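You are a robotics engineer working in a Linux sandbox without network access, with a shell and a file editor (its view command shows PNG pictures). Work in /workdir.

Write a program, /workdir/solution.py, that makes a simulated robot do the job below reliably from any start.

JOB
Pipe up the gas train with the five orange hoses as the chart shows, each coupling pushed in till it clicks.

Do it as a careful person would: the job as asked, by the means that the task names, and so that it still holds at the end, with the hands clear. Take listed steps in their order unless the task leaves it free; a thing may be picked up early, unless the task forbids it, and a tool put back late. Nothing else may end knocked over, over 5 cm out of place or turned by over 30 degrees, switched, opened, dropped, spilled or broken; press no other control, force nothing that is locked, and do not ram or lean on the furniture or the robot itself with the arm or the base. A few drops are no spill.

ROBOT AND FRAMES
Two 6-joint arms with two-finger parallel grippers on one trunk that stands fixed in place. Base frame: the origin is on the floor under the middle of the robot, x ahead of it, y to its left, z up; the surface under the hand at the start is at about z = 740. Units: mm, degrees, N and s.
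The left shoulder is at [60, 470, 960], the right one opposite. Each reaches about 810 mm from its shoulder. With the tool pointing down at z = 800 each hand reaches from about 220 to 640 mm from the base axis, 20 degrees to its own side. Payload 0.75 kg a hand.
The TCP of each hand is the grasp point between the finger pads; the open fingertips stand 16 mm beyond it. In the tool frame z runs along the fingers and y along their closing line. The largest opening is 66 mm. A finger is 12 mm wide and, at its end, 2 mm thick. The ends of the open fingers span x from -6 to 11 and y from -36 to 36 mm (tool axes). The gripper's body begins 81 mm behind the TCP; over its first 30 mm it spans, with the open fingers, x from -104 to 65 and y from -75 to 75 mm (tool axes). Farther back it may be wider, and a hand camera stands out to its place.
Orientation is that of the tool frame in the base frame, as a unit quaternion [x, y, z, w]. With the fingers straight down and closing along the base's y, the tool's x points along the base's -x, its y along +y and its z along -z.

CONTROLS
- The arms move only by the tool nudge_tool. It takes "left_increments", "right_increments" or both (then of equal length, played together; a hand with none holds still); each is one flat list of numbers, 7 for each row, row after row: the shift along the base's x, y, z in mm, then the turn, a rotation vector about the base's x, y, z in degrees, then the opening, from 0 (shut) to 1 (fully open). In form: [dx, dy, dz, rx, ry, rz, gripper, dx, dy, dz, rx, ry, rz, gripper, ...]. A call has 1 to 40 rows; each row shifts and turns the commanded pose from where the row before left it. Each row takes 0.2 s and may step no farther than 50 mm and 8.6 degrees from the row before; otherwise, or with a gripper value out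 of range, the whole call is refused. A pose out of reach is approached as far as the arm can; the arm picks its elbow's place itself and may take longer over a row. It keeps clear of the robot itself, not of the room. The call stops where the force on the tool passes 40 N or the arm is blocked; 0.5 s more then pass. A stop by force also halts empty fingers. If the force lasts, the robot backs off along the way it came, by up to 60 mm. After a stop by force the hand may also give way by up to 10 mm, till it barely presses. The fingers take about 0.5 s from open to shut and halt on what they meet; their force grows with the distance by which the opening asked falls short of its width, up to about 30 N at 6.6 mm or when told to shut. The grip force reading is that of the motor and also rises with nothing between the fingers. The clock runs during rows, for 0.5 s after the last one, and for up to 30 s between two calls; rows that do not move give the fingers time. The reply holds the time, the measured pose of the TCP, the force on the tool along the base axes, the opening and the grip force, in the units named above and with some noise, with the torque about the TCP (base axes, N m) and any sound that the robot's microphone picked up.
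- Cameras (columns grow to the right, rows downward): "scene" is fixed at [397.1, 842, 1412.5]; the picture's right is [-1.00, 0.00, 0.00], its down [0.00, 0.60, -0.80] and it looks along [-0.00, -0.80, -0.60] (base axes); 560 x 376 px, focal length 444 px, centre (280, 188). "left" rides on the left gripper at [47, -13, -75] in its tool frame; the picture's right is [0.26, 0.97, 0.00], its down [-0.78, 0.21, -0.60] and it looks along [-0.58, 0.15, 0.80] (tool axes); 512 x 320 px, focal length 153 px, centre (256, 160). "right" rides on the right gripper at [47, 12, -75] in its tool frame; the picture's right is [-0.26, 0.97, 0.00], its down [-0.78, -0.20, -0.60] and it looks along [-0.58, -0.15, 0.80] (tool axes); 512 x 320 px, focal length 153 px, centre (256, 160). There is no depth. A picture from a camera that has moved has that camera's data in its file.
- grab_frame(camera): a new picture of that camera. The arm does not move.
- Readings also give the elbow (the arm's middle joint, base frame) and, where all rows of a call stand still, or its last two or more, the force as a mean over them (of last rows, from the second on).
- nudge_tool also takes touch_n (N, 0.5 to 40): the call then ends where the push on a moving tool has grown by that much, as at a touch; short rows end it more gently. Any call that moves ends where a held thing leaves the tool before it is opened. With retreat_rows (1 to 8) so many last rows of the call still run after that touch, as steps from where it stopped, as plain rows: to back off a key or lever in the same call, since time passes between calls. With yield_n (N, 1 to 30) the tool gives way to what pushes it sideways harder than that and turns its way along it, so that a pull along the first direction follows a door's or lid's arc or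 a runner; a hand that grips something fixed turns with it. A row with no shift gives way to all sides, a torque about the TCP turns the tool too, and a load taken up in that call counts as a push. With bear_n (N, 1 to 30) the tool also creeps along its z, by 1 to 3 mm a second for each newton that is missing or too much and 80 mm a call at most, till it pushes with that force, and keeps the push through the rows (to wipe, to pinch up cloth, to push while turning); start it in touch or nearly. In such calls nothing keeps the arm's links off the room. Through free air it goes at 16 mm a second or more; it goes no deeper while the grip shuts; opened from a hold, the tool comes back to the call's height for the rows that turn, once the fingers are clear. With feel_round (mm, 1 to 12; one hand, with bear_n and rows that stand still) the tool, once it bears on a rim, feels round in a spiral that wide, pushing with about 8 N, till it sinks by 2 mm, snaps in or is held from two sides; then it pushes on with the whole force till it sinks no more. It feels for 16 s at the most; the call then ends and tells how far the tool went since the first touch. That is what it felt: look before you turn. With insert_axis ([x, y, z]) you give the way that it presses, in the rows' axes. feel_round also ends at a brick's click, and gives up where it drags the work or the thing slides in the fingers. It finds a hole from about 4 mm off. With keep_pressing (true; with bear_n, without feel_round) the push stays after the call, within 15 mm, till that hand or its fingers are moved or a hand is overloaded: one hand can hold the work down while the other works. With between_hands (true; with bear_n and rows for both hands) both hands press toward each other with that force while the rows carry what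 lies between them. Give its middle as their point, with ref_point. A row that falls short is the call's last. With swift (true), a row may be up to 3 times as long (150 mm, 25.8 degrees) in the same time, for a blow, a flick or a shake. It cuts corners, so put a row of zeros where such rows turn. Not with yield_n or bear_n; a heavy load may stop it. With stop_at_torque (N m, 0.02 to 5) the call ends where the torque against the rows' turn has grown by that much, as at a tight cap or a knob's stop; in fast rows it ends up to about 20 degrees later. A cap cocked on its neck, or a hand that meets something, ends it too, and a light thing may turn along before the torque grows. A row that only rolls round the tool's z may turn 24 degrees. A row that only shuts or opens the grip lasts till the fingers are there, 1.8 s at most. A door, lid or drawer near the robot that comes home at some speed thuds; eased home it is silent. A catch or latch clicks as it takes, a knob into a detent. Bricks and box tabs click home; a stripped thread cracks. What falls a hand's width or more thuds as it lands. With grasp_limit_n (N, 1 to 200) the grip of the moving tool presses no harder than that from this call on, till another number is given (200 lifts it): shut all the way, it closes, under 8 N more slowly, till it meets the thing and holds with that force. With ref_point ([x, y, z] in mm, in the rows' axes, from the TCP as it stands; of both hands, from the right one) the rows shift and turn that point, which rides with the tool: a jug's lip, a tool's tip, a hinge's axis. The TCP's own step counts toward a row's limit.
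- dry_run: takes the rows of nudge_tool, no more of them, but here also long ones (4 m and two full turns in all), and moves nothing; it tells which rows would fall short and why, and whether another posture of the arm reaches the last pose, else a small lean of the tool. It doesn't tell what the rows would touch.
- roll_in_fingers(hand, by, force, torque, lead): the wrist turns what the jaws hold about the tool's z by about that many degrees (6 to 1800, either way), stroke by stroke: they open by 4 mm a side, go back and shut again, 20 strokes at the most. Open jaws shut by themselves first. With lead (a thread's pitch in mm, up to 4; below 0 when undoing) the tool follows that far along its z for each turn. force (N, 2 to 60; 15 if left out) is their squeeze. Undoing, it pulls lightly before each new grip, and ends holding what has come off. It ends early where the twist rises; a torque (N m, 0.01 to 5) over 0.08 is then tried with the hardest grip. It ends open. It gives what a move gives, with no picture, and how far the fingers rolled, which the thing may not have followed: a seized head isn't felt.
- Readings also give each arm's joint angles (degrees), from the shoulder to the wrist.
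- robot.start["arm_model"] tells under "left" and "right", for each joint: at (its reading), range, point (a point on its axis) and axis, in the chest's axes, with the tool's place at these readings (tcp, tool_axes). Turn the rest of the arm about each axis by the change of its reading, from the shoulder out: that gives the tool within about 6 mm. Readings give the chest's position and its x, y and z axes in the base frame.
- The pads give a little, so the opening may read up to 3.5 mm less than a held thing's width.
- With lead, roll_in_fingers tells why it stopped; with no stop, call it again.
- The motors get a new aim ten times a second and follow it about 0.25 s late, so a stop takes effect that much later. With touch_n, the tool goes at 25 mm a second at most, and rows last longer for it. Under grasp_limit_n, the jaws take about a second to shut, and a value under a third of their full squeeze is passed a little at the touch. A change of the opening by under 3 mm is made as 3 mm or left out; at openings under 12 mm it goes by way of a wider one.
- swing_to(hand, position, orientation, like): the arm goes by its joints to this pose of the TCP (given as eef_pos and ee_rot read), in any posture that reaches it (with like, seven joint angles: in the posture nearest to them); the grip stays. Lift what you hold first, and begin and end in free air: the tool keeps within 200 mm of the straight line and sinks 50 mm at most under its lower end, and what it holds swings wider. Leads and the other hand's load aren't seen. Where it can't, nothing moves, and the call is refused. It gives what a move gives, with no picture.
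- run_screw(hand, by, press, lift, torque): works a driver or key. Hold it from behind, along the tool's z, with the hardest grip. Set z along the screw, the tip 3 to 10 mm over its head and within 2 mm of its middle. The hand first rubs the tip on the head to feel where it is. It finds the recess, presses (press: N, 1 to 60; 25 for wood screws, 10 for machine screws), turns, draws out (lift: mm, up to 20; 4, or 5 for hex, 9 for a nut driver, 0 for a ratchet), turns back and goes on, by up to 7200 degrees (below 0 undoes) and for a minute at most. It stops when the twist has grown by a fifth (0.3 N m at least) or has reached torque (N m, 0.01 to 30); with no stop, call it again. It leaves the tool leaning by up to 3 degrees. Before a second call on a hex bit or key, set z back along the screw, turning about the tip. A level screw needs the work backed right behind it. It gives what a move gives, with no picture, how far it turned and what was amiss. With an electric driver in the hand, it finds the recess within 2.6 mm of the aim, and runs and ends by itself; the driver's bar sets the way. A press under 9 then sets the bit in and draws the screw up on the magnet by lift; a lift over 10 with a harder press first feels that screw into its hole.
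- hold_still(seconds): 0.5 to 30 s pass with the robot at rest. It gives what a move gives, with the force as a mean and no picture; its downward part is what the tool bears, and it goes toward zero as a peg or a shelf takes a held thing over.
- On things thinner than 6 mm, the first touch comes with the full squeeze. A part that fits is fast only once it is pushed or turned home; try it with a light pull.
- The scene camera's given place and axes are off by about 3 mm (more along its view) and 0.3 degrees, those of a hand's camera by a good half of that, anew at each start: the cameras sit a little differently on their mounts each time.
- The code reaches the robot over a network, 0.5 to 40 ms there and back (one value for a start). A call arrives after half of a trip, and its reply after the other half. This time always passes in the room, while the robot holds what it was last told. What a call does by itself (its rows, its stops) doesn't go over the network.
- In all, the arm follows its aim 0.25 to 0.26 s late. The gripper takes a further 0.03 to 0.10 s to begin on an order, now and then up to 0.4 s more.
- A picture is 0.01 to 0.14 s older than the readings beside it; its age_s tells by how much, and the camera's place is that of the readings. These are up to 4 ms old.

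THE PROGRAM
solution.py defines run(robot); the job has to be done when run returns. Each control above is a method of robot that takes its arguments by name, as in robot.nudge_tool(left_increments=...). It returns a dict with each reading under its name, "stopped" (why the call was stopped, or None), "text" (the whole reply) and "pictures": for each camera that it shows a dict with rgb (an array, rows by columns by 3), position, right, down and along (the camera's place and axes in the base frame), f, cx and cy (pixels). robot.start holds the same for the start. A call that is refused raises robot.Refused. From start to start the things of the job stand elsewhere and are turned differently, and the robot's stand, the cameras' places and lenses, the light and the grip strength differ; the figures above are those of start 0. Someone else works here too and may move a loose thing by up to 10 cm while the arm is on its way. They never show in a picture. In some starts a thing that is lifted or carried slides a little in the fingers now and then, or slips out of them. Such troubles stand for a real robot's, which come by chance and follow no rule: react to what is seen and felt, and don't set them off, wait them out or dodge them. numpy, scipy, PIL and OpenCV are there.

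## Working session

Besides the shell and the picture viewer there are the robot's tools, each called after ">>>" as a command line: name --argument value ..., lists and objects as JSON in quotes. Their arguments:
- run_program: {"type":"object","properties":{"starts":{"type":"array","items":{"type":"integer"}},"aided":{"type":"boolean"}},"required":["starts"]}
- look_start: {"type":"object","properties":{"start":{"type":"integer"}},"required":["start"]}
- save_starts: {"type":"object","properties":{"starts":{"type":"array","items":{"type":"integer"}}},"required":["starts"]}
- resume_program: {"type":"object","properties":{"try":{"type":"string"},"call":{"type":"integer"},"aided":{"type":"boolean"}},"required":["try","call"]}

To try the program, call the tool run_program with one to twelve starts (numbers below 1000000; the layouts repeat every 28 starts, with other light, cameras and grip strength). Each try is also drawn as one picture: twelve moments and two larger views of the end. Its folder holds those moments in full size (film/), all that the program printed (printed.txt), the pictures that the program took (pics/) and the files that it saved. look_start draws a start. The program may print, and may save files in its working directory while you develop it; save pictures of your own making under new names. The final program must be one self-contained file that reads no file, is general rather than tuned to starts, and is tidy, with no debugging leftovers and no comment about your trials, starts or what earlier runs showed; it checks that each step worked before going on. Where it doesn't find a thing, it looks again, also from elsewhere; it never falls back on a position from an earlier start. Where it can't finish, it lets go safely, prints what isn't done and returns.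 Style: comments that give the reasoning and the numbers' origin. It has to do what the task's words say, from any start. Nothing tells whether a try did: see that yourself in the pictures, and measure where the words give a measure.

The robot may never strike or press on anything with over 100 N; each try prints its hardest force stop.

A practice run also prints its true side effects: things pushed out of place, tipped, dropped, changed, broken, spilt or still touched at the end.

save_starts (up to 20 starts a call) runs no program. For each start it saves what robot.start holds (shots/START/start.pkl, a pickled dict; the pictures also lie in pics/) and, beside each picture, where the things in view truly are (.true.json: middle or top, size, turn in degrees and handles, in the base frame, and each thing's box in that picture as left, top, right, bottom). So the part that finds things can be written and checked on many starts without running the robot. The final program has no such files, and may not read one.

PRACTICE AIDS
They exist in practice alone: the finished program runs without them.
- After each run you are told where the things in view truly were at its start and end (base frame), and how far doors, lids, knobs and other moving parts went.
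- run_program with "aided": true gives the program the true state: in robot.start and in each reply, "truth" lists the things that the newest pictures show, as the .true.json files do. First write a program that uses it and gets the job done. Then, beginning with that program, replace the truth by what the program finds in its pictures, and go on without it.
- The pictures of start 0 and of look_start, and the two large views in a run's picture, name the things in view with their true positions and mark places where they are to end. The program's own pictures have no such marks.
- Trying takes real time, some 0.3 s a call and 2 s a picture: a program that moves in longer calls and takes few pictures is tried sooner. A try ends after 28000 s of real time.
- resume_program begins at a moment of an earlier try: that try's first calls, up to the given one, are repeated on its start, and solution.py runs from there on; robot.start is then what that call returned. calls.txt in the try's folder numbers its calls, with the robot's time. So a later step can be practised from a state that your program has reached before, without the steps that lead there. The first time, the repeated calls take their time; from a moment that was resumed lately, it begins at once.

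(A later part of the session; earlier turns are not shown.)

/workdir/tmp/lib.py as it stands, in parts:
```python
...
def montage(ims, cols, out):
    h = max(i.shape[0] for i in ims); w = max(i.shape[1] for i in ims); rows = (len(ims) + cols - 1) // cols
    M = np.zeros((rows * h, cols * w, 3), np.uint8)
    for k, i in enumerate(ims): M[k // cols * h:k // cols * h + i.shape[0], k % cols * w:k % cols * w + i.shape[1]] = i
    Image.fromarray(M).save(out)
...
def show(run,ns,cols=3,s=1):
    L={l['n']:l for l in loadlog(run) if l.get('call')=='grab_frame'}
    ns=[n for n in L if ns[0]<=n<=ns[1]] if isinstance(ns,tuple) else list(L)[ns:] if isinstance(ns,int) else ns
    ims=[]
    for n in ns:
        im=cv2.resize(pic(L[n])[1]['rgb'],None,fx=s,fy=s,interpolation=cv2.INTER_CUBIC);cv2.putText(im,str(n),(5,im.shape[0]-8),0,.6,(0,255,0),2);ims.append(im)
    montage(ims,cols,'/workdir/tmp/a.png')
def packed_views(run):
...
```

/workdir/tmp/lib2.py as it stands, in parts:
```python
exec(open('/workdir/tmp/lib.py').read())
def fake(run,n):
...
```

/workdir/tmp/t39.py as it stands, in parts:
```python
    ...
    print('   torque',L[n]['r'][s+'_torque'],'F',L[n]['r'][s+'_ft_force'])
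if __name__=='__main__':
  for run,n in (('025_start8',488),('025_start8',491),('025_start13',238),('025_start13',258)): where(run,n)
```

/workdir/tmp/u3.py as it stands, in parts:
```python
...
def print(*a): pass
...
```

>>> run_program --starts '[1008,2017,3026,4035,5044,6053,7062,8071,9080,10089,11098,12107]' --aided false

```text
start 1008: the program ran to its end; ended at 940 s after 654 calls; force stops 0; side effects: none; picture: runs/031_start1008/film.png
truly, at the start (base frame, mm): gas hose middle [286.0, 160.0, 744.0]; hose coupling middle [273.0, 341.0, 747.0], turned 3.0 degrees; hose coupling middle [295.0, -21.0, 747.0], turned -176.0 degrees; gas hose middle [381.0, 18.0, 744.0]; hose coupling middle [412.0, 197.0, 747.0], turned -10.0 degrees; hose coupling middle [344.0, -160.0, 747.0], turned 168.0 degrees; gas hose middle [490.0, 121.0, 744.0]; hose coupling middle [487.0, 302.0, 747.0], turned 5.0 degrees; hose coupling middle [464.0, -58.0, 747.0], turned 169.0 degrees; gas hose middle [433.0, -101.0, 744.0]; hose coupling middle [444.0, 81.0, 747.0], turned -5.0 degrees; hose coupling middle [427.0, -282.0, 747.0], turned 180.0 degrees; gas hose middle [464.0, 189.0, 745.0]; hose coupling middle [440.0, 369.0, 747.0], turned 6.0 degrees; hose coupling middle [493.0, 10.0, 748.0], turned -169.0 degrees
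truly, at the end (base frame, mm): gas hose middle [555.0, 246.0, 960.0]; hose coupling middle [554.0, 348.0, 877.0], turned 168.0 degrees; hose coupling middle [555.0, 140.0, 877.0], turned 120.0 degrees; gas hose middle [549.0, -174.0, 970.0]; hose coupling middle [555.0, -249.0, 877.0], turned 110.0 degrees; hose coupling middle [555.0, -112.0, 877.0], turned 135.0 degrees; gas hose middle [551.0, 174.0, 969.0]; hose coupling middle [555.0, 255.0, 877.0], turned 18.0 degrees; hose coupling middle [554.0, 96.0, 877.0], turned 73.0 degrees; gas hose middle [560.0, 121.0, 964.0]; hose coupling middle [554.0, 211.0, 877.0], turned 125.0 degrees; hose coupling middle [555.0, 25.0, 877.0], turned 160.0 degrees; gas hose middle [552.0, -115.0, 964.0]; hose coupling middle [555.0, -19.0, 877.0], turned 71.0 degrees; hose coupling middle [554.0, -206.0, 877.0], turned 59.0 degrees; yellow tray middle [400.0, -505.0, 757.0], turned -90.0 degrees

start 2017: the program ran to its end; ended at 824 s after 579 calls; force stops 0; side effects: none; picture: runs/031_start2017/film.png
truly, at the start (base frame, mm): gas hose middle [279.0, 209.0, 744.0]; hose coupling middle [267.0, 390.0, 747.0], turned 3.0 degrees; hose coupling middle [288.0, 28.0, 747.0], turned -177.0 degrees; gas hose middle [423.0, 7.0, 744.0]; hose coupling middle [403.0, 187.0, 747.0], turned 8.0 degrees; hose coupling middle [429.0, -175.0, 747.0], turned -179.0 degrees; gas hose middle [326.0, 119.0, 744.0]; hose coupling middle [358.0, 298.0, 747.0], turned -11.0 degrees; hose coupling middle [291.0, -59.0, 747.0], turned 169.0 degrees; gas hose middle [407.0, 0.0, 747.0]; hose coupling middle [441.0, 178.0, 748.0], turned -11.0 degrees; hose coupling middle [370.0, -178.0, 747.0], turned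 169.0 degrees; gas hose middle [463.0, 167.0, 744.0]; hose coupling middle [460.0, 348.0, 747.0], turned 1.0 degrees; hose coupling middle [464.0, -15.0, 747.0], turned -179.0 degrees; hose chart middle [763.0, -71.0, 913.0], turned -92.0 degrees
truly, at the end (base frame, mm): gas hose middle [549.0, 170.0, 968.0]; hose coupling middle [555.0, 254.0, 877.0], turned 61.0 degrees; hose coupling middle [555.0, 96.0, 877.0], turned 10.0 degrees; gas hose middle [551.0, -115.0, 964.0]; hose coupling middle [555.0, -20.0, 877.0], turned 79.0 degrees; hose coupling middle [554.0, -206.0, 877.0], turned -16.0 degrees; gas hose middle [547.0, 244.0, 959.0]; hose coupling middle [555.0, 348.0, 877.0], turned 155.0 degrees; hose coupling middle [555.0, 140.0, 877.0], turned 100.0 degrees; gas hose middle [545.0, -170.0, 968.0]; hose coupling middle [554.0, -249.0, 878.0], turned 67.0 degrees; hose coupling middle [555.0, -113.0, 877.0], turned 138.0 degrees; gas hose middle [550.0, 131.0, 958.0]; hose coupling middle [555.0, 25.0, 878.0], turned 65.0 degrees; hose coupling middle [556.0, 210.0, 877.0], turned 164.0 degrees; yellow tray middle [400.0, -505.0, 757.0], turned -90.0 degrees

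start 3026: the program ran to its end; ended at 754 s after 538 calls; force stops 0; side effects: none; picture: runs/031_start3026/film.png
truly, at the start (base frame, mm): gas hose middle [289.0, 203.0, 744.0]; hose coupling middle [277.0, 384.0, 747.0], turned 3.0 degrees; hose coupling middle [298.0, 21.0, 747.0], turned -177.0 degrees; gas hose middle [318.0, 6.0, 744.0]; hose coupling middle [313.0, 188.0, 747.0], turned 1.0 degrees; hose coupling middle [320.0, -175.0, 747.0], turned -179.0 degrees; gas hose middle [371.0, 207.0, 744.0]; hose coupling middle [394.0, 387.0, 747.0], turned -8.0 degrees; hose coupling middle [346.0, 27.0, 747.0], turned 172.0 degrees; gas hose middle [426.0, 0.0, 745.0]; hose coupling middle [472.0, 176.0, 747.0], turned -17.0 degrees; hose coupling middle [392.0, -178.0, 747.0], turned 173.0 degrees; gas hose middle [451.0, 143.0, 744.0]; hose coupling middle [407.0, 319.0, 747.0], turned 13.0 degrees; hose coupling middle [491.0, -34.0, 747.0], turned -167.0 degrees
truly, at the end (base frame, mm): gas hose middle [556.0, 173.0, 969.0]; hose coupling middle [555.0, 255.0, 877.0], turned 60.0 degrees; hose coupling middle [554.0, 96.0, 877.0], turned 53.0 degrees; gas hose middle [546.0, -174.0, 969.0]; hose coupling middle [554.0, -249.0, 877.0], turned 102.0 degrees; hose coupling middle [555.0, -113.0, 877.0], turned 135.0 degrees; gas hose middle [559.0, 245.0, 960.0]; hose coupling middle [555.0, 347.0, 877.0], turned 143.0 degrees; hose coupling middle [555.0, 140.0, 877.0], turned 120.0 degrees; gas hose middle [552.0, 119.0, 964.0]; hose coupling middle [555.0, 211.0, 877.0], turned 116.0 degrees; hose coupling middle [555.0, 24.0, 877.0], turned 159.0 degrees; gas hose middle [551.0, -115.0, 964.0]; hose coupling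 middle [555.0, -20.0, 877.0], turned 80.0 degrees; hose coupling middle [554.0, -206.0, 877.0], turned 13.0 degrees; yellow tray middle [400.0, -505.0, 757.0], turned -90.0 degrees

start 4035: the program ran to its end; ended at 770 s after 573 calls; force stops 0; side effects: none; picture: runs/031_start4035/film.png
truly, at the start (base frame, mm): gas hose middle [239.0, 52.0, 744.0]; hose coupling middle [260.0, 233.0, 747.0], turned -7.0 degrees; hose coupling middle [214.0, -127.0, 747.0], turned 173.0 degrees; gas hose middle [272.0, -240.0, 744.0]; hose coupling middle [259.0, -59.0, 747.0], turned 4.0 degrees; hose coupling middle [282.0, -422.0, 747.0], turned -176.0 degrees; gas hose middle [401.0, -81.0, 744.0]; hose coupling middle [378.0, 99.0, 747.0], turned 7.0 degrees; hose coupling middle [421.0, -262.0, 747.0], turned -173.0 degrees; gas hose middle [375.0, -183.0, 744.0]; hose coupling middle [375.0, -1.0, 747.0], turned 0.0 degrees; hose coupling middle [372.0, -364.0, 747.0], turned 180.0 degrees; gas hose middle [324.0, -30.0, 744.0]; hose coupling middle [337.0, 151.0, 747.0], turned -4.0 degrees; hose coupling middle [309.0, -211.0, 747.0], turned 176.0 degrees
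truly, at the end (base frame, mm): gas hose middle [502.0, -34.0, 964.0]; hose coupling middle [505.0, 61.0, 877.0], turned 86.0 degrees; hose coupling middle [505.0, -126.0, 877.0], turned 0.0 degrees; gas hose middle [492.0, -321.0, 968.0]; hose coupling middle [504.0, -399.0, 877.0], turned 124.0 degrees; hose coupling middle [506.0, -262.0, 877.0], turned 134.0 degrees; gas hose middle [491.0, -255.0, 961.0]; hose coupling middle [505.0, -355.0, 877.0], turned 67.0 degrees; hose coupling middle [505.0, -169.0, 877.0], turned 149.0 degrees; gas hose middle [507.0, 28.0, 968.0]; hose coupling middle [505.0, 105.0, 877.0], turned 119.0 degrees; hose coupling middle [505.0, -54.0, 877.0], turned 143.0 degrees; gas hose middle [509.0, 95.0, 960.0]; hose coupling middle [505.0, 197.0, 877.0], turned 126.0 degrees; hose coupling middle [505.0, -10.0, 877.0], turned 130.0 degrees; sealing ring middle [285.0, 470.0, 746.0], turned -90.0 degrees

start 5044: the program ran to its end; ended at 778 s after 565 calls; force stops 0; side effects: none; picture: runs/031_start5044/film.png
truly, at the start (base frame, mm): gas hose middle [297.0, 133.0, 744.0]; hose coupling middle [307.0, 314.0, 747.0], turned -4.0 degrees; hose coupling middle [283.0, -48.0, 747.0], turned 176.0 degrees; gas hose middle [343.0, -36.0, 744.0]; hose coupling middle [345.0, 146.0, 747.0], turned -1.0 degrees; hose coupling middle [339.0, -217.0, 747.0], turned 179.0 degrees; gas hose middle [478.0, -12.0, 744.0]; hose coupling middle [497.0, 169.0, 747.0], turned -7.0 degrees; hose coupling middle [455.0, -192.0, 747.0], turned 173.0 degrees; gas hose middle [389.0, -112.0, 744.0]; hose coupling middle [411.0, 68.0, 747.0], turned -7.0 degrees; hose coupling middle [365.0, -292.0, 747.0], turned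 173.0 degrees; gas hose middle [436.0, 174.0, 744.0]; hose coupling middle [402.0, 352.0, 747.0], turned 10.0 degrees; hose coupling middle [467.0, -5.0, 747.0], turned -170.0 degrees; hose chart middle [738.0, 95.0, 913.0], turned -103.0 degrees
truly, at the end (base frame, mm): gas hose middle [557.0, 191.0, 960.0]; hose coupling middle [555.0, 297.0, 877.0], turned 53.0 degrees; hose coupling middle [555.0, 90.0, 877.0], turned 2.0 degrees; gas hose middle [538.0, -154.0, 958.0]; hose coupling middle [554.0, -255.0, 877.0], turned 66.0 degrees; hose coupling middle [555.0, -70.0, 877.0], turned 133.0 degrees; gas hose middle [552.0, 127.0, 968.0]; hose coupling middle [555.0, 205.0, 877.0], turned 160.0 degrees; hose coupling middle [555.0, 45.0, 877.0], turned 121.0 degrees; gas hose middle [542.0, -220.0, 967.0]; hose coupling middle [554.0, -299.0, 878.0], turned 58.0 degrees; hose coupling middle [555.0, -163.0, 877.0], turned 132.0 degrees; gas hose middle [562.0, 64.0, 964.0]; hose coupling middle [555.0, 160.0, 877.0], turned 52.0 degrees; hose coupling middle [555.0, -25.0, 877.0], turned 27.0 degrees; yellow tray middle [400.0, -555.0, 757.0], turned -90.0 degrees

start 6053: the program ran to its end; ended at 750 s after 552 calls; force stops 0; side effects: none; picture: runs/031_start6053/film.png
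truly, at the start (base frame, mm): gas hose middle [263.0, 46.0, 744.0]; hose coupling middle [261.0, 227.0, 747.0], turned 0.0 degrees; hose coupling middle [262.0, -136.0, 747.0], turned -180.0 degrees; gas hose middle [435.0, -112.0, 744.0]; hose coupling middle [439.0, 69.0, 747.0], turned -4.0 degrees; hose coupling middle [439.0, -294.0, 747.0], turned -176.0 degrees; gas hose middle [437.0, -71.0, 748.0]; hose coupling middle [365.0, 96.0, 747.0], turned 23.0 degrees; hose coupling middle [500.0, -242.0, 747.0], turned -162.0 degrees; gas hose middle [368.0, -104.0, 744.0]; hose coupling middle [333.0, 74.0, 747.0], turned 11.0 degrees; hose coupling middle [400.0, -283.0, 747.0], turned -169.0 degrees; gas hose middle [445.0, 101.0, 744.0]; hose coupling middle [392.0, 274.0, 747.0], turned 17.0 degrees; hose coupling middle [495.0, -73.0, 747.0], turned -163.0 degrees; hose chart middle [708.0, -129.0, 913.0], turned -89.0 degrees
truly, at the end (base frame, mm): gas hose middle [556.0, 19.0, 965.0]; hose coupling middle [555.0, 111.0, 877.0], turned 128.0 degrees; hose coupling middle [555.0, -75.0, 877.0], turned 115.0 degrees; gas hose middle [541.0, -204.0, 961.0]; hose coupling middle [554.0, -305.0, 877.0], turned 76.0 degrees; hose coupling middle [555.0, -119.0, 877.0], turned 133.0 degrees; gas hose middle [554.0, 142.0, 960.0]; hose coupling middle [555.0, 247.0, 877.0], turned -7.0 degrees; hose coupling middle [554.0, 40.0, 877.0], turned 117.0 degrees; gas hose middle [556.0, -285.0, 971.0]; hose coupling middle [555.0, -212.0, 877.0], turned 51.0 degrees; hose coupling middle [555.0, -350.0, 877.0], turned 42.0 degrees; gas hose middle [561.0, 72.0, 968.0]; hose coupling middle [555.0, 155.0, 877.0], turned 52.0 degrees; hose coupling middle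 [555.0, -5.0, 877.0], turned 83.0 degrees; sealing ring middle [335.0, 520.0, 746.0], turned -90.0 degrees

start 7062: the program ran to its end; ended at 1003 s after 727 calls; force stops 0; side effects: none; picture: runs/031_start7062/film.png
truly, at the start (base frame, mm): gas hose middle [294.0, 294.0, 744.0]; hose coupling middle [351.0, 466.0, 747.0], turned -19.0 degrees; hose coupling middle [235.0, 122.0, 747.0], turned 161.0 degrees; gas hose middle [338.0, 31.0, 744.0]; hose coupling middle [372.0, 209.0, 747.0], turned -15.0 degrees; hose coupling middle [320.0, -149.0, 747.0], turned 177.0 degrees; gas hose middle [320.0, 127.0, 744.0]; hose coupling middle [343.0, 308.0, 747.0], turned -10.0 degrees; hose coupling middle [304.0, -54.0, 747.0], turned 176.0 degrees; gas hose middle [368.0, -63.0, 744.0]; hose coupling middle [361.0, 119.0, 747.0], turned -2.0 degrees; hose coupling middle [396.0, -242.0, 747.0], turned -166.0 degrees; gas hose middle [426.0, 77.0, 744.0]; hose coupling middle [385.0, 254.0, 747.0], turned 16.0 degrees; hose coupling middle [450.0, -103.0, 747.0], turned -174.0 degrees; hose chart middle [665.0, 141.0, 913.0], turned -94.0 degrees
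truly, at the end (base frame, mm): gas hose middle [505.0, 172.0, 968.0]; hose coupling middle [505.0, 255.0, 877.0], turned 57.0 degrees; hose coupling middle [505.0, 96.0, 877.0], turned 14.0 degrees; gas hose middle [475.0, 107.0, 964.0]; hose coupling middle [505.0, 25.0, 877.0], turned 100.0 degrees; gas hose middle [494.0, 238.0, 958.0]; hose coupling middle [505.0, 140.0, 877.0], turned 57.0 degrees; hose coupling middle [504.0, 347.0, 877.0], turned 78.0 degrees; gas hose middle [505.0, -180.0, 971.0]; hose coupling middle [505.0, -113.0, 877.0], turned 139.0 degrees; hose coupling middle [505.0, -250.0, 877.0], turned 131.0 degrees; gas hose middle [508.0, -115.0, 965.0]; hose coupling middle [505.0, -19.0, 877.0], turned 52.0 degrees; hose coupling middle [505.0, -205.0, 877.0], turned 51.0 degrees; yellow tray middle [350.0, -505.0, 757.0], turned -90.0 degrees; sealing ring middle [285.0, 620.0, 746.0], turned -90.0 degrees
Looking again: the coupling does not stand in its socket
Looking again: the fingers have only the nut's edge
Looking again: the hose's loose end is not seen within reach
Looking again: the hose's loose end is not seen within reach
Looking again: the hose's loose end is not seen within reach
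Looking again: the hose's loose end is not seen within reach
Letting go here: the arm was stopped on its way
Looking again: the hose's loose end is not seen within reach
Not done: WASHER OUT

start 8071: the program ran to its end; ended at 785 s after 557 calls; force stops 0; side effects: none; picture: runs/031_start8071/film.png
truly, at the start (base frame, mm): gas hose middle [314.0, 169.0, 744.0]; hose coupling middle [347.0, 347.0, 747.0], turned -11.0 degrees; hose coupling middle [277.0, -9.0, 747.0], turned 169.0 degrees; gas hose middle [366.0, -140.0, 744.0]; hose coupling middle [348.0, 41.0, 747.0], turned 5.0 degrees; hose coupling middle [380.0, -321.0, 747.0], turned -175.0 degrees; gas hose middle [379.0, 48.0, 746.0]; hose coupling middle [406.0, 227.0, 747.0], turned -8.0 degrees; hose coupling middle [344.0, -130.0, 748.0], turned 168.0 degrees; gas hose middle [457.0, -179.0, 744.0]; hose coupling middle [469.0, 2.0, 747.0], turned -2.0 degrees; hose coupling middle [432.0, -358.0, 747.0], turned 171.0 degrees; gas hose middle [487.0, 13.0, 744.0]; hose coupling middle [476.0, 194.0, 747.0], turned 4.0 degrees; hose coupling middle [497.0, -168.0, 747.0], turned -175.0 degrees
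truly, at the end (base frame, mm): gas hose middle [554.0, 149.0, 959.0]; hose coupling middle [555.0, 40.0, 877.0], turned 100.0 degrees; hose coupling middle [555.0, 247.0, 877.0], turned 137.0 degrees; gas hose middle [548.0, -284.0, 970.0]; hose coupling middle [555.0, -212.0, 877.0], turned 61.0 degrees; hose coupling middle [555.0, -350.0, 877.0], turned 42.0 degrees; gas hose middle [555.0, 14.0, 964.0]; hose coupling middle [555.0, 110.0, 877.0], turned 50.0 degrees; hose coupling middle [555.0, -76.0, 877.0], turned 60.0 degrees; gas hose middle [552.0, -207.0, 964.0]; hose coupling middle [554.0, -305.0, 877.0], turned 78.0 degrees; hose coupling middle [555.0, -120.0, 877.0], turned 134.0 degrees; gas hose middle [551.0, 72.0, 968.0]; hose coupling middle [555.0, 155.0, 877.0], turned 21.0 degrees; hose coupling middle [555.0, -5.0, 877.0], turned 84.0 degrees; sealing ring middle [335.0, 520.0, 746.0], turned -90.0 degrees

start 9080: the program ran to its end; ended at 953 s after 671 calls; force stops 0; side effects: none; picture: runs/031_start9080/film.png
truly, at the start (base frame, mm): gas hose middle [320.0, -60.0, 744.0]; hose coupling middle [334.0, 121.0, 747.0], turned -4.0 degrees; hose coupling middle [302.0, -241.0, 747.0], turned 174.0 degrees; gas hose middle [385.0, -101.0, 748.0]; hose coupling middle [481.0, 52.0, 755.0], turned -36.0 degrees; hose coupling middle [311.0, -265.0, 747.0], turned 164.0 degrees; gas hose middle [490.0, -9.0, 755.0]; hose coupling middle [363.0, 120.0, 747.0], turned 43.0 degrees; hose coupling middle [617.0, -136.0, 751.0], turned -134.0 degrees; gas hose middle [359.0, -203.0, 748.0]; hose coupling middle [273.0, -44.0, 748.0], turned 30.0 degrees; hose coupling middle [434.0, -368.0, 747.0], turned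 -156.0 degrees; gas hose middle [462.0, 79.0, 744.0]; hose coupling middle [483.0, 260.0, 747.0], turned -7.0 degrees; hose coupling middle [439.0, -101.0, 747.0], turned 173.0 degrees
truly, at the end (base frame, mm): gas hose middle [561.0, 95.0, 960.0]; hose coupling middle [555.0, 197.0, 877.0], turned 128.0 degrees; hose coupling middle [555.0, -10.0, 877.0], turned 129.0 degrees; gas hose middle [538.0, -253.0, 959.0]; hose coupling middle [554.0, -355.0, 877.0], turned 103.0 degrees; hose coupling middle [555.0, -170.0, 877.0], turned 123.0 degrees; gas hose middle [556.0, -35.0, 965.0]; hose coupling middle [555.0, 60.0, 877.0], turned 38.0 degrees; hose coupling middle [555.0, -125.0, 877.0], turned 61.0 degrees; gas hose middle [547.0, -336.0, 969.0]; hose coupling middle [556.0, -399.0, 877.0], turned -16.0 degrees; hose coupling middle [554.0, -263.0, 877.0], turned 168.0 degrees; gas hose middle [554.0, 25.0, 969.0]; hose coupling middle [555.0, 104.0, 877.0], turned 91.0 degrees; hose coupling middle [555.0, -55.0, 877.0], turned 126.0 degrees; sealing ring middle [335.0, 470.0, 746.0], turned -90.0 degrees
Looking again: the hose is caught

start 10089: the program ran to its end; ended at 1040 s after 704 calls; force stops 0; side effects: none; picture: runs/031_start10089/film.png
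truly, at the start (base frame, mm): gas hose middle [315.0, 209.0, 744.0]; hose coupling middle [340.0, 388.0, 747.0], turned -9.0 degrees; hose coupling middle [286.0, 29.0, 747.0], turned 171.0 degrees; gas hose middle [338.0, -114.0, 744.0]; hose coupling middle [343.0, 68.0, 747.0], turned -2.0 degrees; hose coupling middle [330.0, -295.0, 747.0], turned 178.0 degrees; gas hose middle [374.0, 124.0, 744.0]; hose coupling middle [356.0, 304.0, 747.0], turned 5.0 degrees; hose coupling middle [389.0, -57.0, 747.0], turned -175.0 degrees; gas hose middle [451.0, -137.0, 744.0]; hose coupling middle [494.0, 39.0, 747.0], turned -14.0 degrees; hose coupling middle [405.0, -312.0, 747.0], turned 166.0 degrees; gas hose middle [440.0, 147.0, 744.0]; hose coupling middle [414.0, 327.0, 747.0], turned 8.0 degrees; hose coupling middle [463.0, -33.0, 747.0], turned -172.0 degrees; sealing ring middle [335.0, 570.0, 746.0], turned -90.0 degrees
truly, at the end (base frame, mm): gas hose middle [555.0, 192.0, 961.0]; hose coupling middle [555.0, 297.0, 877.0], turned 52.0 degrees; hose coupling middle [555.0, 90.0, 877.0], turned -5.0 degrees; gas hose middle [547.0, -169.0, 963.0]; hose coupling middle [555.0, -255.0, 877.0], turned 43.0 degrees; hose coupling middle [555.0, -70.0, 877.0], turned 85.0 degrees; gas hose middle [551.0, 121.0, 969.0]; hose coupling middle [555.0, 205.0, 878.0], turned 62.0 degrees; hose coupling middle [555.0, 45.0, 877.0], turned 57.0 degrees; gas hose middle [538.0, -220.0, 966.0]; hose coupling middle [555.0, -299.0, 877.0], turned 95.0 degrees; hose coupling middle [556.0, -163.0, 877.0], turned 132.0 degrees; gas hose middle [561.0, 65.0, 964.0]; hose coupling middle [555.0, 160.0, 877.0], turned 52.0 degrees; hose coupling middle [555.0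, -25.0, 877.0], turned 70.0 degrees; sealing ring middle [335.0, 570.0, 746.0], turned -90.0 degrees
Looking again: the fingers have only the nut's edge

start 11098: the program ran to its end; ended at 1071 s after 748 calls; force stops 1, the hardest at 54 N; side effects: none; picture: runs/031_start11098/film.png
truly, at the start (base frame, mm): gas hose middle [251.0, 101.0, 744.0]; hose coupling middle [278.0, 281.0, 747.0], turned -9.0 degrees; hose coupling middle [221.0, -78.0, 747.0], turned 171.0 degrees; gas hose middle [374.0, 5.0, 745.0]; hose coupling middle [356.0, 186.0, 747.0], turned 4.0 degrees; hose coupling middle [397.0, -175.0, 751.0], turned -171.0 degrees; gas hose middle [411.0, 30.0, 751.0]; hose coupling middle [438.0, 209.0, 748.0], turned -14.0 degrees; hose coupling middle [372.0, -146.0, 748.0], turned 176.0 degrees; gas hose middle [387.0, -135.0, 747.0]; hose coupling middle [429.0, 41.0, 748.0], turned -16.0 degrees; hose coupling middle [339.0, -310.0, 747.0], turned 163.0 degrees; gas hose middle [408.0, 73.0, 746.0]; hose coupling middle [391.0, 252.0, 748.0], turned 9.0 degrees; hose coupling middle [407.0, -108.0, 748.0], turned -179.0 degrees; hose chart middle [678.0, -73.0, 913.0], turned -99.0 degrees
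truly, at the end (base frame, mm): gas hose middle [510.0, 120.0, 968.0]; hose coupling middle [505.0, 205.0, 877.0], turned 54.0 degrees; hose coupling middle [505.0, 45.0, 877.0], turned 32.0 degrees; gas hose middle [506.0, 66.0, 965.0]; hose coupling middle [505.0, 160.0, 877.0], turned 73.0 degrees; hose coupling middle [505.0, -25.0, 877.0], turned 33.0 degrees; gas hose middle [490.0, -144.0, 946.0]; hose coupling middle [504.0, -255.0, 877.0], turned 60.0 degrees; hose coupling middle [505.0, -70.0, 877.0], turned 109.0 degrees; gas hose middle [505.0, -229.0, 971.0]; hose coupling middle [505.0, -163.0, 877.0], turned 174.0 degrees; hose coupling middle [505.0, -300.0, 877.0], turned 120.0 degrees; gas hose middle [493.0, 177.0, 922.0]; hose coupling middle [506.0, 90.0, 877.0], turned 58.0 degrees; hose coupling middle [505.0, 297.0, 877.0], turned 120.0 degrees; yellow tray middle [350.0, -555.0, 757.0], turned -90.0 degrees
Looking again: no loose coupling is seen within reach
Letting go here: the arm was stopped on its way

start 12107: the program ran to its end; ended at 758 s after 560 calls; force stops 0; side effects: none; picture: runs/031_start12107/film.png
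truly, at the start (base frame, mm): gas hose middle [251.0, 208.0, 744.0]; hose coupling middle [253.0, 389.0, 747.0], turned -1.0 degrees; hose coupling middle [245.0, 26.0, 747.0], turned 179.0 degrees; gas hose middle [294.0, -1.0, 744.0]; hose coupling middle [283.0, 180.0, 747.0], turned 3.0 degrees; hose coupling middle [301.0, -183.0, 747.0], turned -177.0 degrees; gas hose middle [442.0, 105.0, 744.0]; hose coupling middle [441.0, 287.0, 747.0], turned 0.0 degrees; hose coupling middle [439.0, -77.0, 747.0], turned 180.0 degrees; gas hose middle [377.0, 34.0, 747.0]; hose coupling middle [319.0, 205.0, 748.0], turned 22.0 degrees; hose coupling middle [416.0, -143.0, 747.0], turned -170.0 degrees; gas hose middle [363.0, 131.0, 744.0]; hose coupling middle [403.0, 308.0, 747.0], turned -11.0 degrees; hose coupling middle [318.0, -45.0, 747.0], turned 168.0 degrees
truly, at the end (base frame, mm): gas hose middle [503.0, 116.0, 964.0]; hose coupling middle [505.0, 211.0, 877.0], turned 65.0 degrees; hose coupling middle [504.0, 25.0, 877.0], turned 2.0 degrees; gas hose middle [507.0, -115.0, 965.0]; hose coupling middle [505.0, -20.0, 877.0], turned 49.0 degrees; hose coupling middle [505.0, -205.0, 877.0], turned 50.0 degrees; gas hose middle [492.0, -172.0, 968.0]; hose coupling middle [505.0, -249.0, 877.0], turned 63.0 degrees; hose coupling middle [505.0, -113.0, 877.0], turned 159.0 degrees; gas hose middle [498.0, 176.0, 967.0]; hose coupling middle [504.0, 255.0, 877.0], turned -119.0 degrees; hose coupling middle [505.0, 95.0, 877.0], turned 58.0 degrees; gas hose middle [511.0, 245.0, 960.0]; hose coupling middle [505.0, 348.0, 878.0], turned 120.0 degrees; hose coupling middle [505.0, 140.0, 877.0], turned 133.0 degrees; yellow tray middle [350.0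, -505.0, 757.0], turned -90.0 degrees
```

```bash
cd /workdir && cp solution.py bak_030/final_031.txt && ls runs/031_start7062 runs/031_start7062/film; ls runs/031_start7062/pics | wc -l; ls runs/031_start7062/pics | head -8; cat runs/031_start7062/printed.txt
```

```text
runs/031_start7062:
calls.txt
film
film.png
pics
printed.txt
solution.py

runs/031_start7062/film:
00_0s.png
01_51s.png
02_112s.png
03_169s.png
04_274s.png
05_408s.png
06_587s.png
07_726s.png
08_817s.png
09_868s.png
10_950s.png
11_1003s.png
422
000_left.json
000_left.png
000_right.json
000_right.png
000_scene.json
000_scene.png
002_left.json
002_left.png
Looking again: the coupling does not stand in its socket
Looking again: the fingers have only the nut's edge
Looking again: the hose's loose end is not seen within reach
Looking again: the hose's loose end is not seen within reach
Looking again: the hose's loose end is not seen within reach
Looking again: the hose's loose end is not seen within reach
Letting go here: the arm was stopped on its way
Looking again: the hose's loose end is not seen within reach
Not done: WASHER OUT
```

View /workdir/runs/031_start7062/film.png

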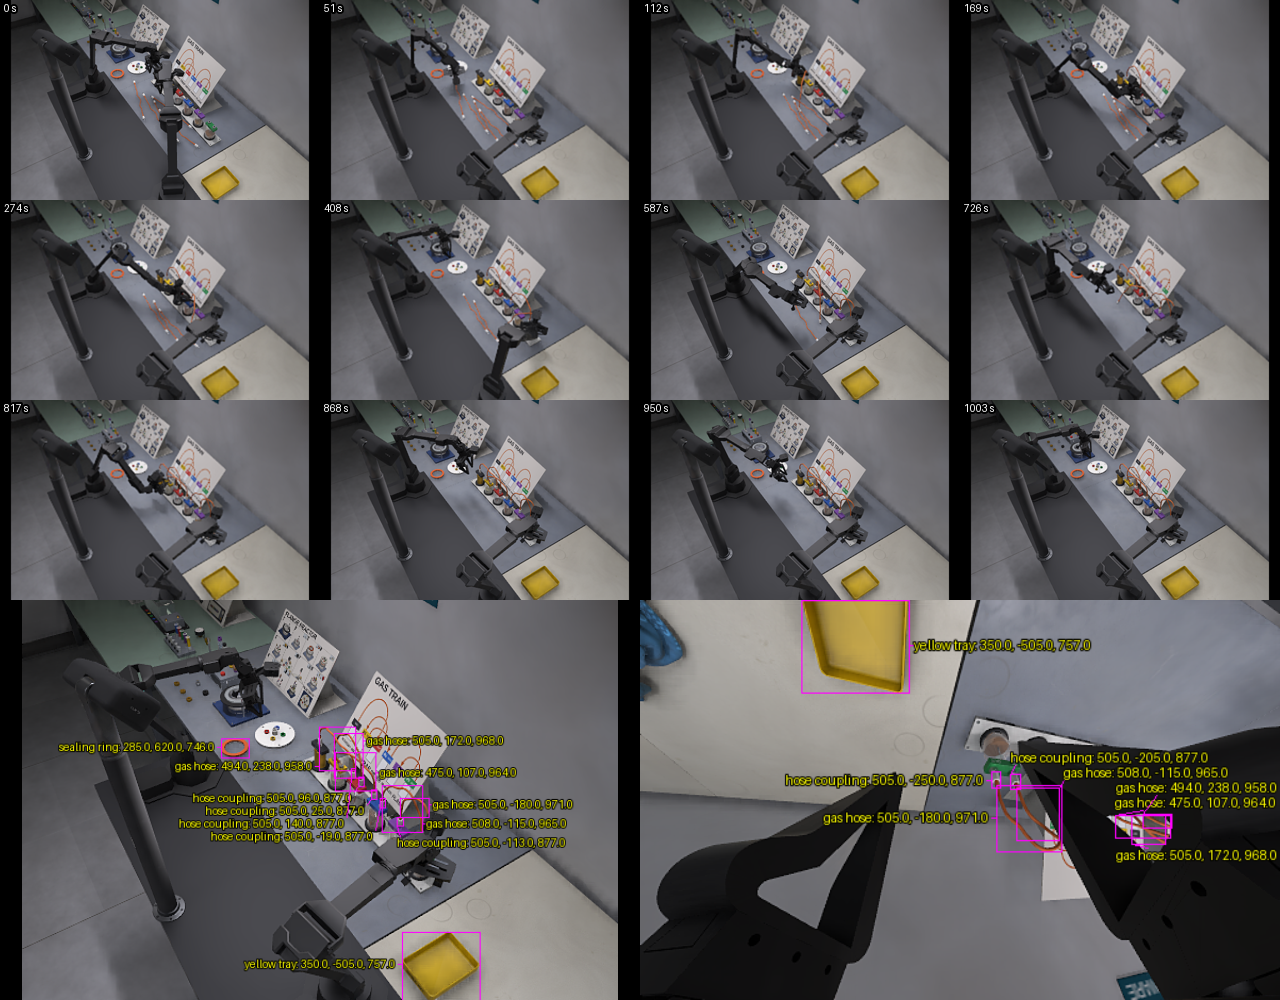

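```bash
cd /workdir && cat > tmp/pics.py <<'E'
exec(open('/workdir/tmp/lib.py').read())
def showpics(run,a,b,cols=4,s=1,step=1,only=None):
    fs=[f for f in sorted(glob.glob(f'/workdir/runs/{run}/pics/*.png')) if a<=int(os.path.basename(f)[:3])<=b][::step]
    if only: fs=[f for f in fs if int(os.path.basename(f)[:3]) in only]
    ims=[]
    for f in fs:
        im=cv2.resize(np.array(Image.open(f).convert('RGB')),None,fx=s,fy=s,interpolation=cv2.INTER_CUBIC);cv2.putText(im,os.path.basename(f)[:-4],(5,im.shape[0]-8),0,.6,(0,255,0),2);ims.append(im)
    montage(ims,cols,'/workdir/tmp/a.png');print(len(ims))
if __name__=='__main__': showpics(sys.argv[1],int(sys.argv[2]),int(sys.argv[3]),*[eval(x) for x in sys.argv[4:]])
E
awk '$2>640' runs/031_start7062/calls.txt | awk '{printf "%s:%s:%s ", $1,int($2),substr($4,1,1)}' | fold -w 220; echo; python tmp/pics.py 031_start7062 515 575 4 .8
```

```text
458:641:n 459:642:n 460:644:n 461:645:n 462:647:n 463:648:n 464:648:g 465:649:n 466:653:n 467:653:g 468:654:n 469:654:g 470:657:n 471:659:n 472:659:g 473:660:n 474:660:g 475:667:n 476:667:g 477:668:n 478:668:g 479:669:n 
480:670:n 481:670:g 482:672:n 483:673:n 484:674:n 485:675:n 486:675:g 487:676:n 488:677:n 489:679:n 490:679:g 491:684:n 492:686:n 493:686:g 494:687:n 495:688:g 496:689:n 497:692:n 498:694:n 499:694:g 500:697:n 501:699:n 
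502:702:n 503:702:g 504:705:n 505:707:n 506:708:n 507:710:n 508:712:n 509:713:n 510:715:n 511:716:n 512:716:g 513:718:n 514:719:n 515:720:g 516:722:n 517:725:n 518:725:g 519:727:n 520:727:g 521:727:g 522:731:n 523:731:g 
524:732:n 525:734:n 526:734:g 527:734:g 528:738:n 529:738:g 530:742:n 531:744:n 532:746:s 533:747:n 534:747:g 535:750:n 536:751:s 537:752:s 538:754:n 539:754:g 540:755:n 541:755:g 542:756:n 543:757:n 544:757:g 545:758:n 
546:759:n 547:760:n 548:760:g 549:762:n 550:763:n 551:763:g 552:765:n 553:765:g 554:767:n 555:767:g 556:768:n 557:770:n 558:772:n 559:772:g 560:774:n 561:776:n 562:778:n 563:780:n 564:781:n 565:783:n 566:784:n 567:786:n 
568:787:n 569:789:n 570:790:n 571:792:n 572:792:g 573:793:n 574:794:n 575:795:n 576:795:g 577:797:n 578:799:n 579:800:n 580:802:n 581:802:g 582:805:n 583:805:g 584:806:n 585:806:g 586:807:n 587:808:n 588:809:n 589:809:g 
590:810:n 591:811:n 592:811:g 593:813:n 594:815:n 595:816:n 596:821:n 597:823:n 598:823:g 599:826:n 600:826:g 601:829:n 602:832:n 603:832:g 604:832:g 605:835:n 606:835:g 607:836:n 608:838:n 609:838:g 610:838:g 611:840:n 
612:843:n 613:843:g 614:846:n 615:849:n 616:849:g 617:851:n 618:851:g 619:851:g 620:854:n 621:856:n 622:858:s 623:858:n 624:858:g 625:860:s 626:862:n 627:864:n 628:864:g 629:865:n 630:867:n 631:867:g 632:867:g 633:870:n 
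634:872:n 635:873:s 636:875:n 637:875:g 638:877:n 639:877:g 640:880:n 641:881:s 642:884:n 643:887:n 644:887:g 645:889:n 646:889:g 647:893:n 648:896:n 649:896:g 650:896:g 651:899:n 652:899:g 653:901:n 654:902:n 655:902:g 
656:902:g 657:906:n 658:906:g 659:908:n 660:908:g 661:910:n 662:910:g 663:914:n 664:917:n 665:917:g 666:917:g 667:920:n 668:924:n 669:924:g 670:927:n 671:927:g 672:931:n 673:933:n 674:933:g 675:934:n 676:936:n 677:936:g 
678:936:g 679:939:n 680:942:n 681:942:g 682:945:n 683:948:n 684:948:g 685:949:n 686:949:g 687:949:g 688:953:n 689:953:g 690:954:n 691:956:n 692:956:g 693:956:g 694:961:n 695:961:g 696:965:n 697:965:g 698:966:n 699:966:g 
700:967:n 701:968:n 702:969:n 703:969:g 704:971:n 705:972:n 706:973:s 707:974:n 708:975:s 709:977:n 710:978:n 711:981:n 712:981:g 713:984:n 714:987:n 715:987:g 716:989:n 717:989:g 718:989:g 719:992:n 720:992:g 721:995:n 
722:995:g 723:998:n 724:1000:n 725:1000:g 726:1000:g 727:1003:n 
19
```

View /workdir/tmp/a.png

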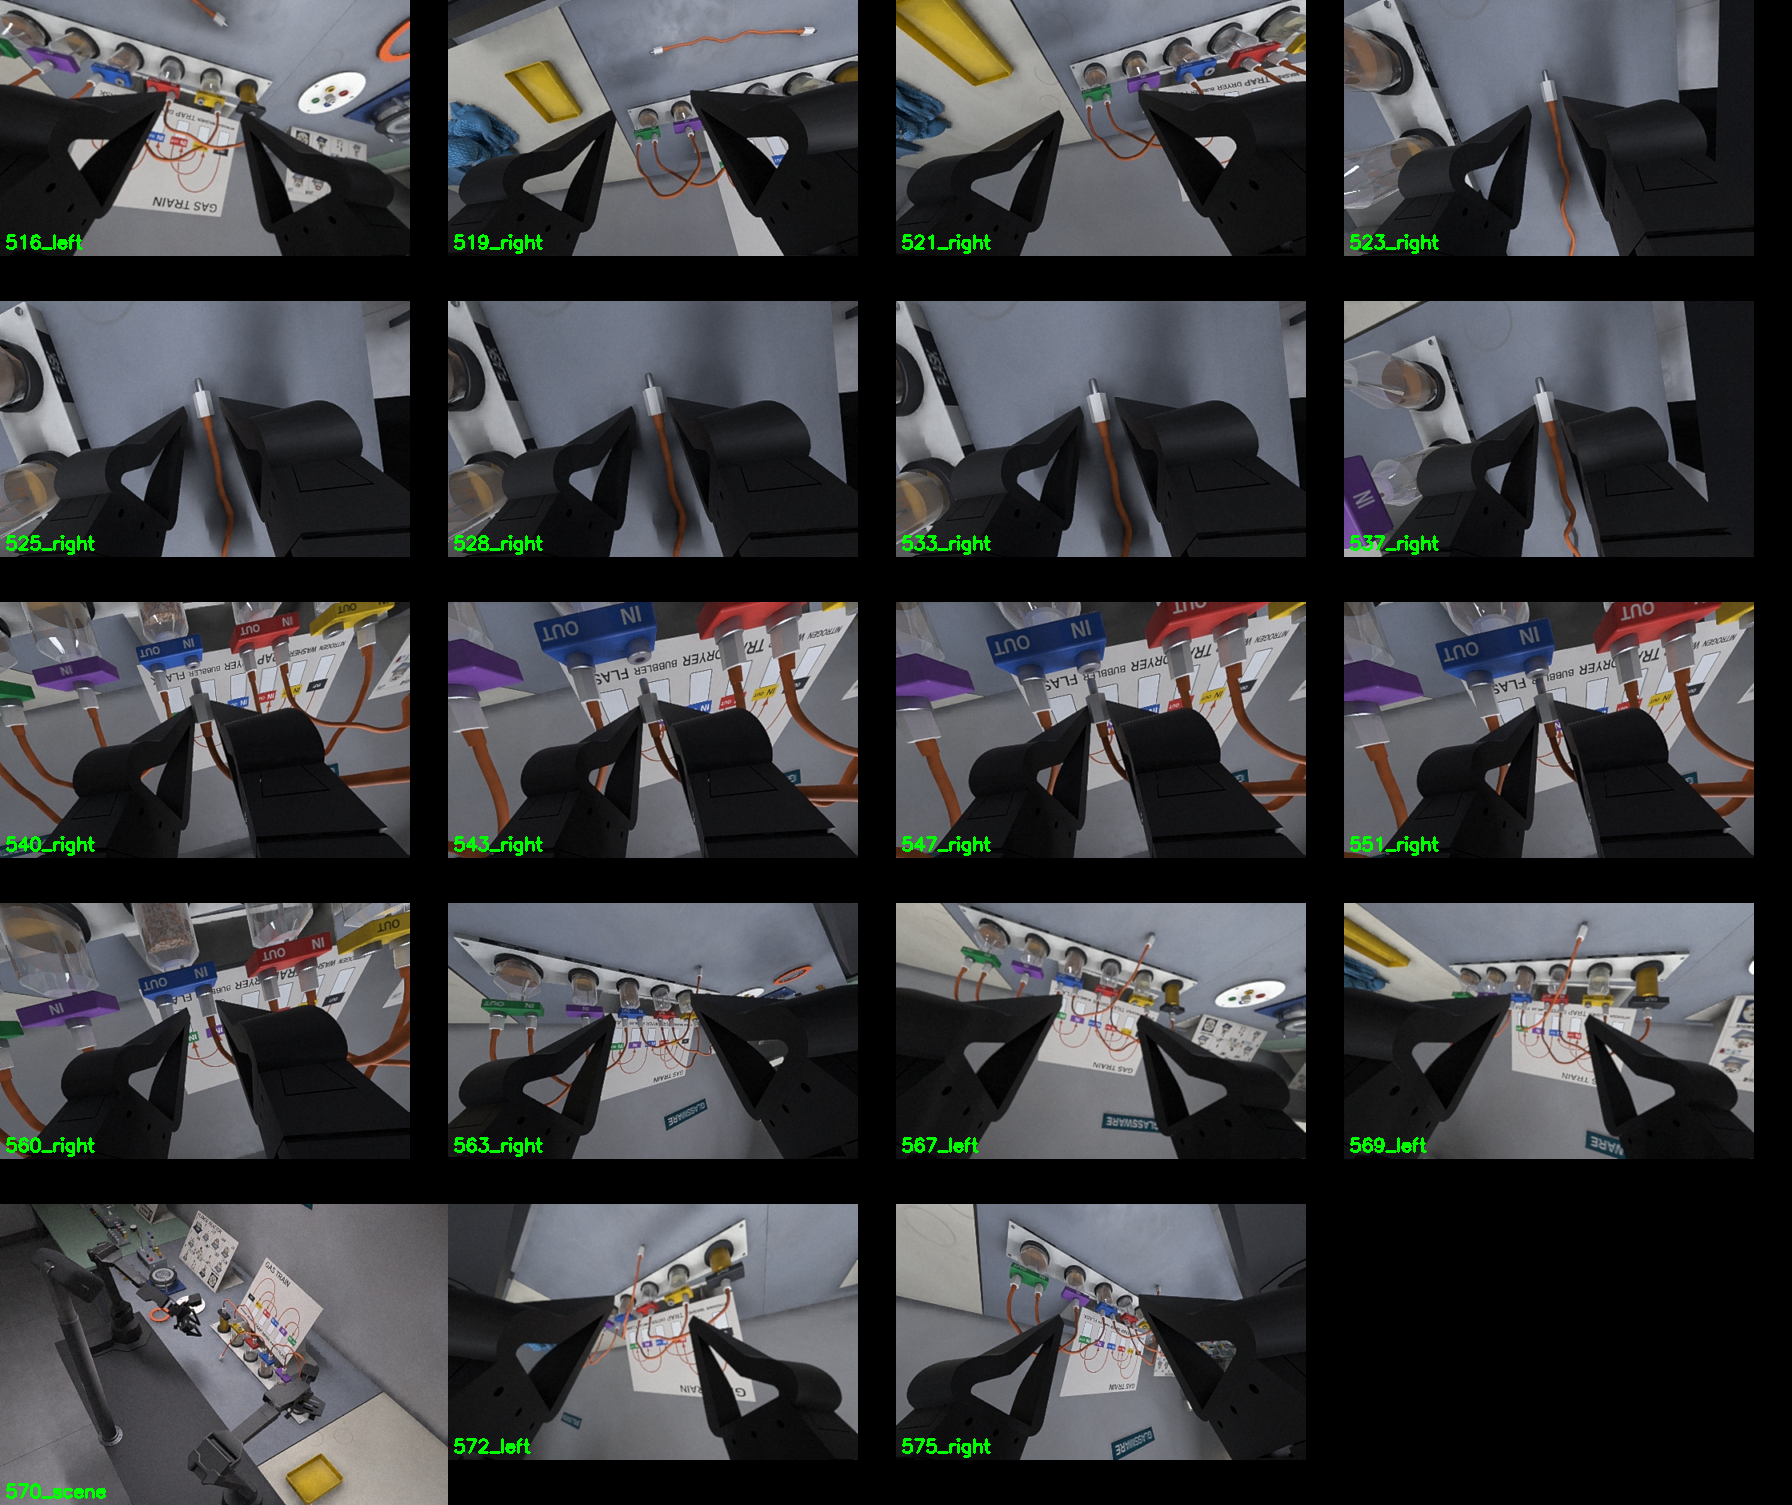

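```bash
cd /workdir && ls runs/031_start7062/pics/*.png | tail -3; python tmp/pics.py 031_start7062 576 680 5 .75
```

```text
runs/031_start7062/pics/773_left.png
runs/031_start7062/pics/776_right.png
runs/031_start7062/pics/777_scene.png
31
```

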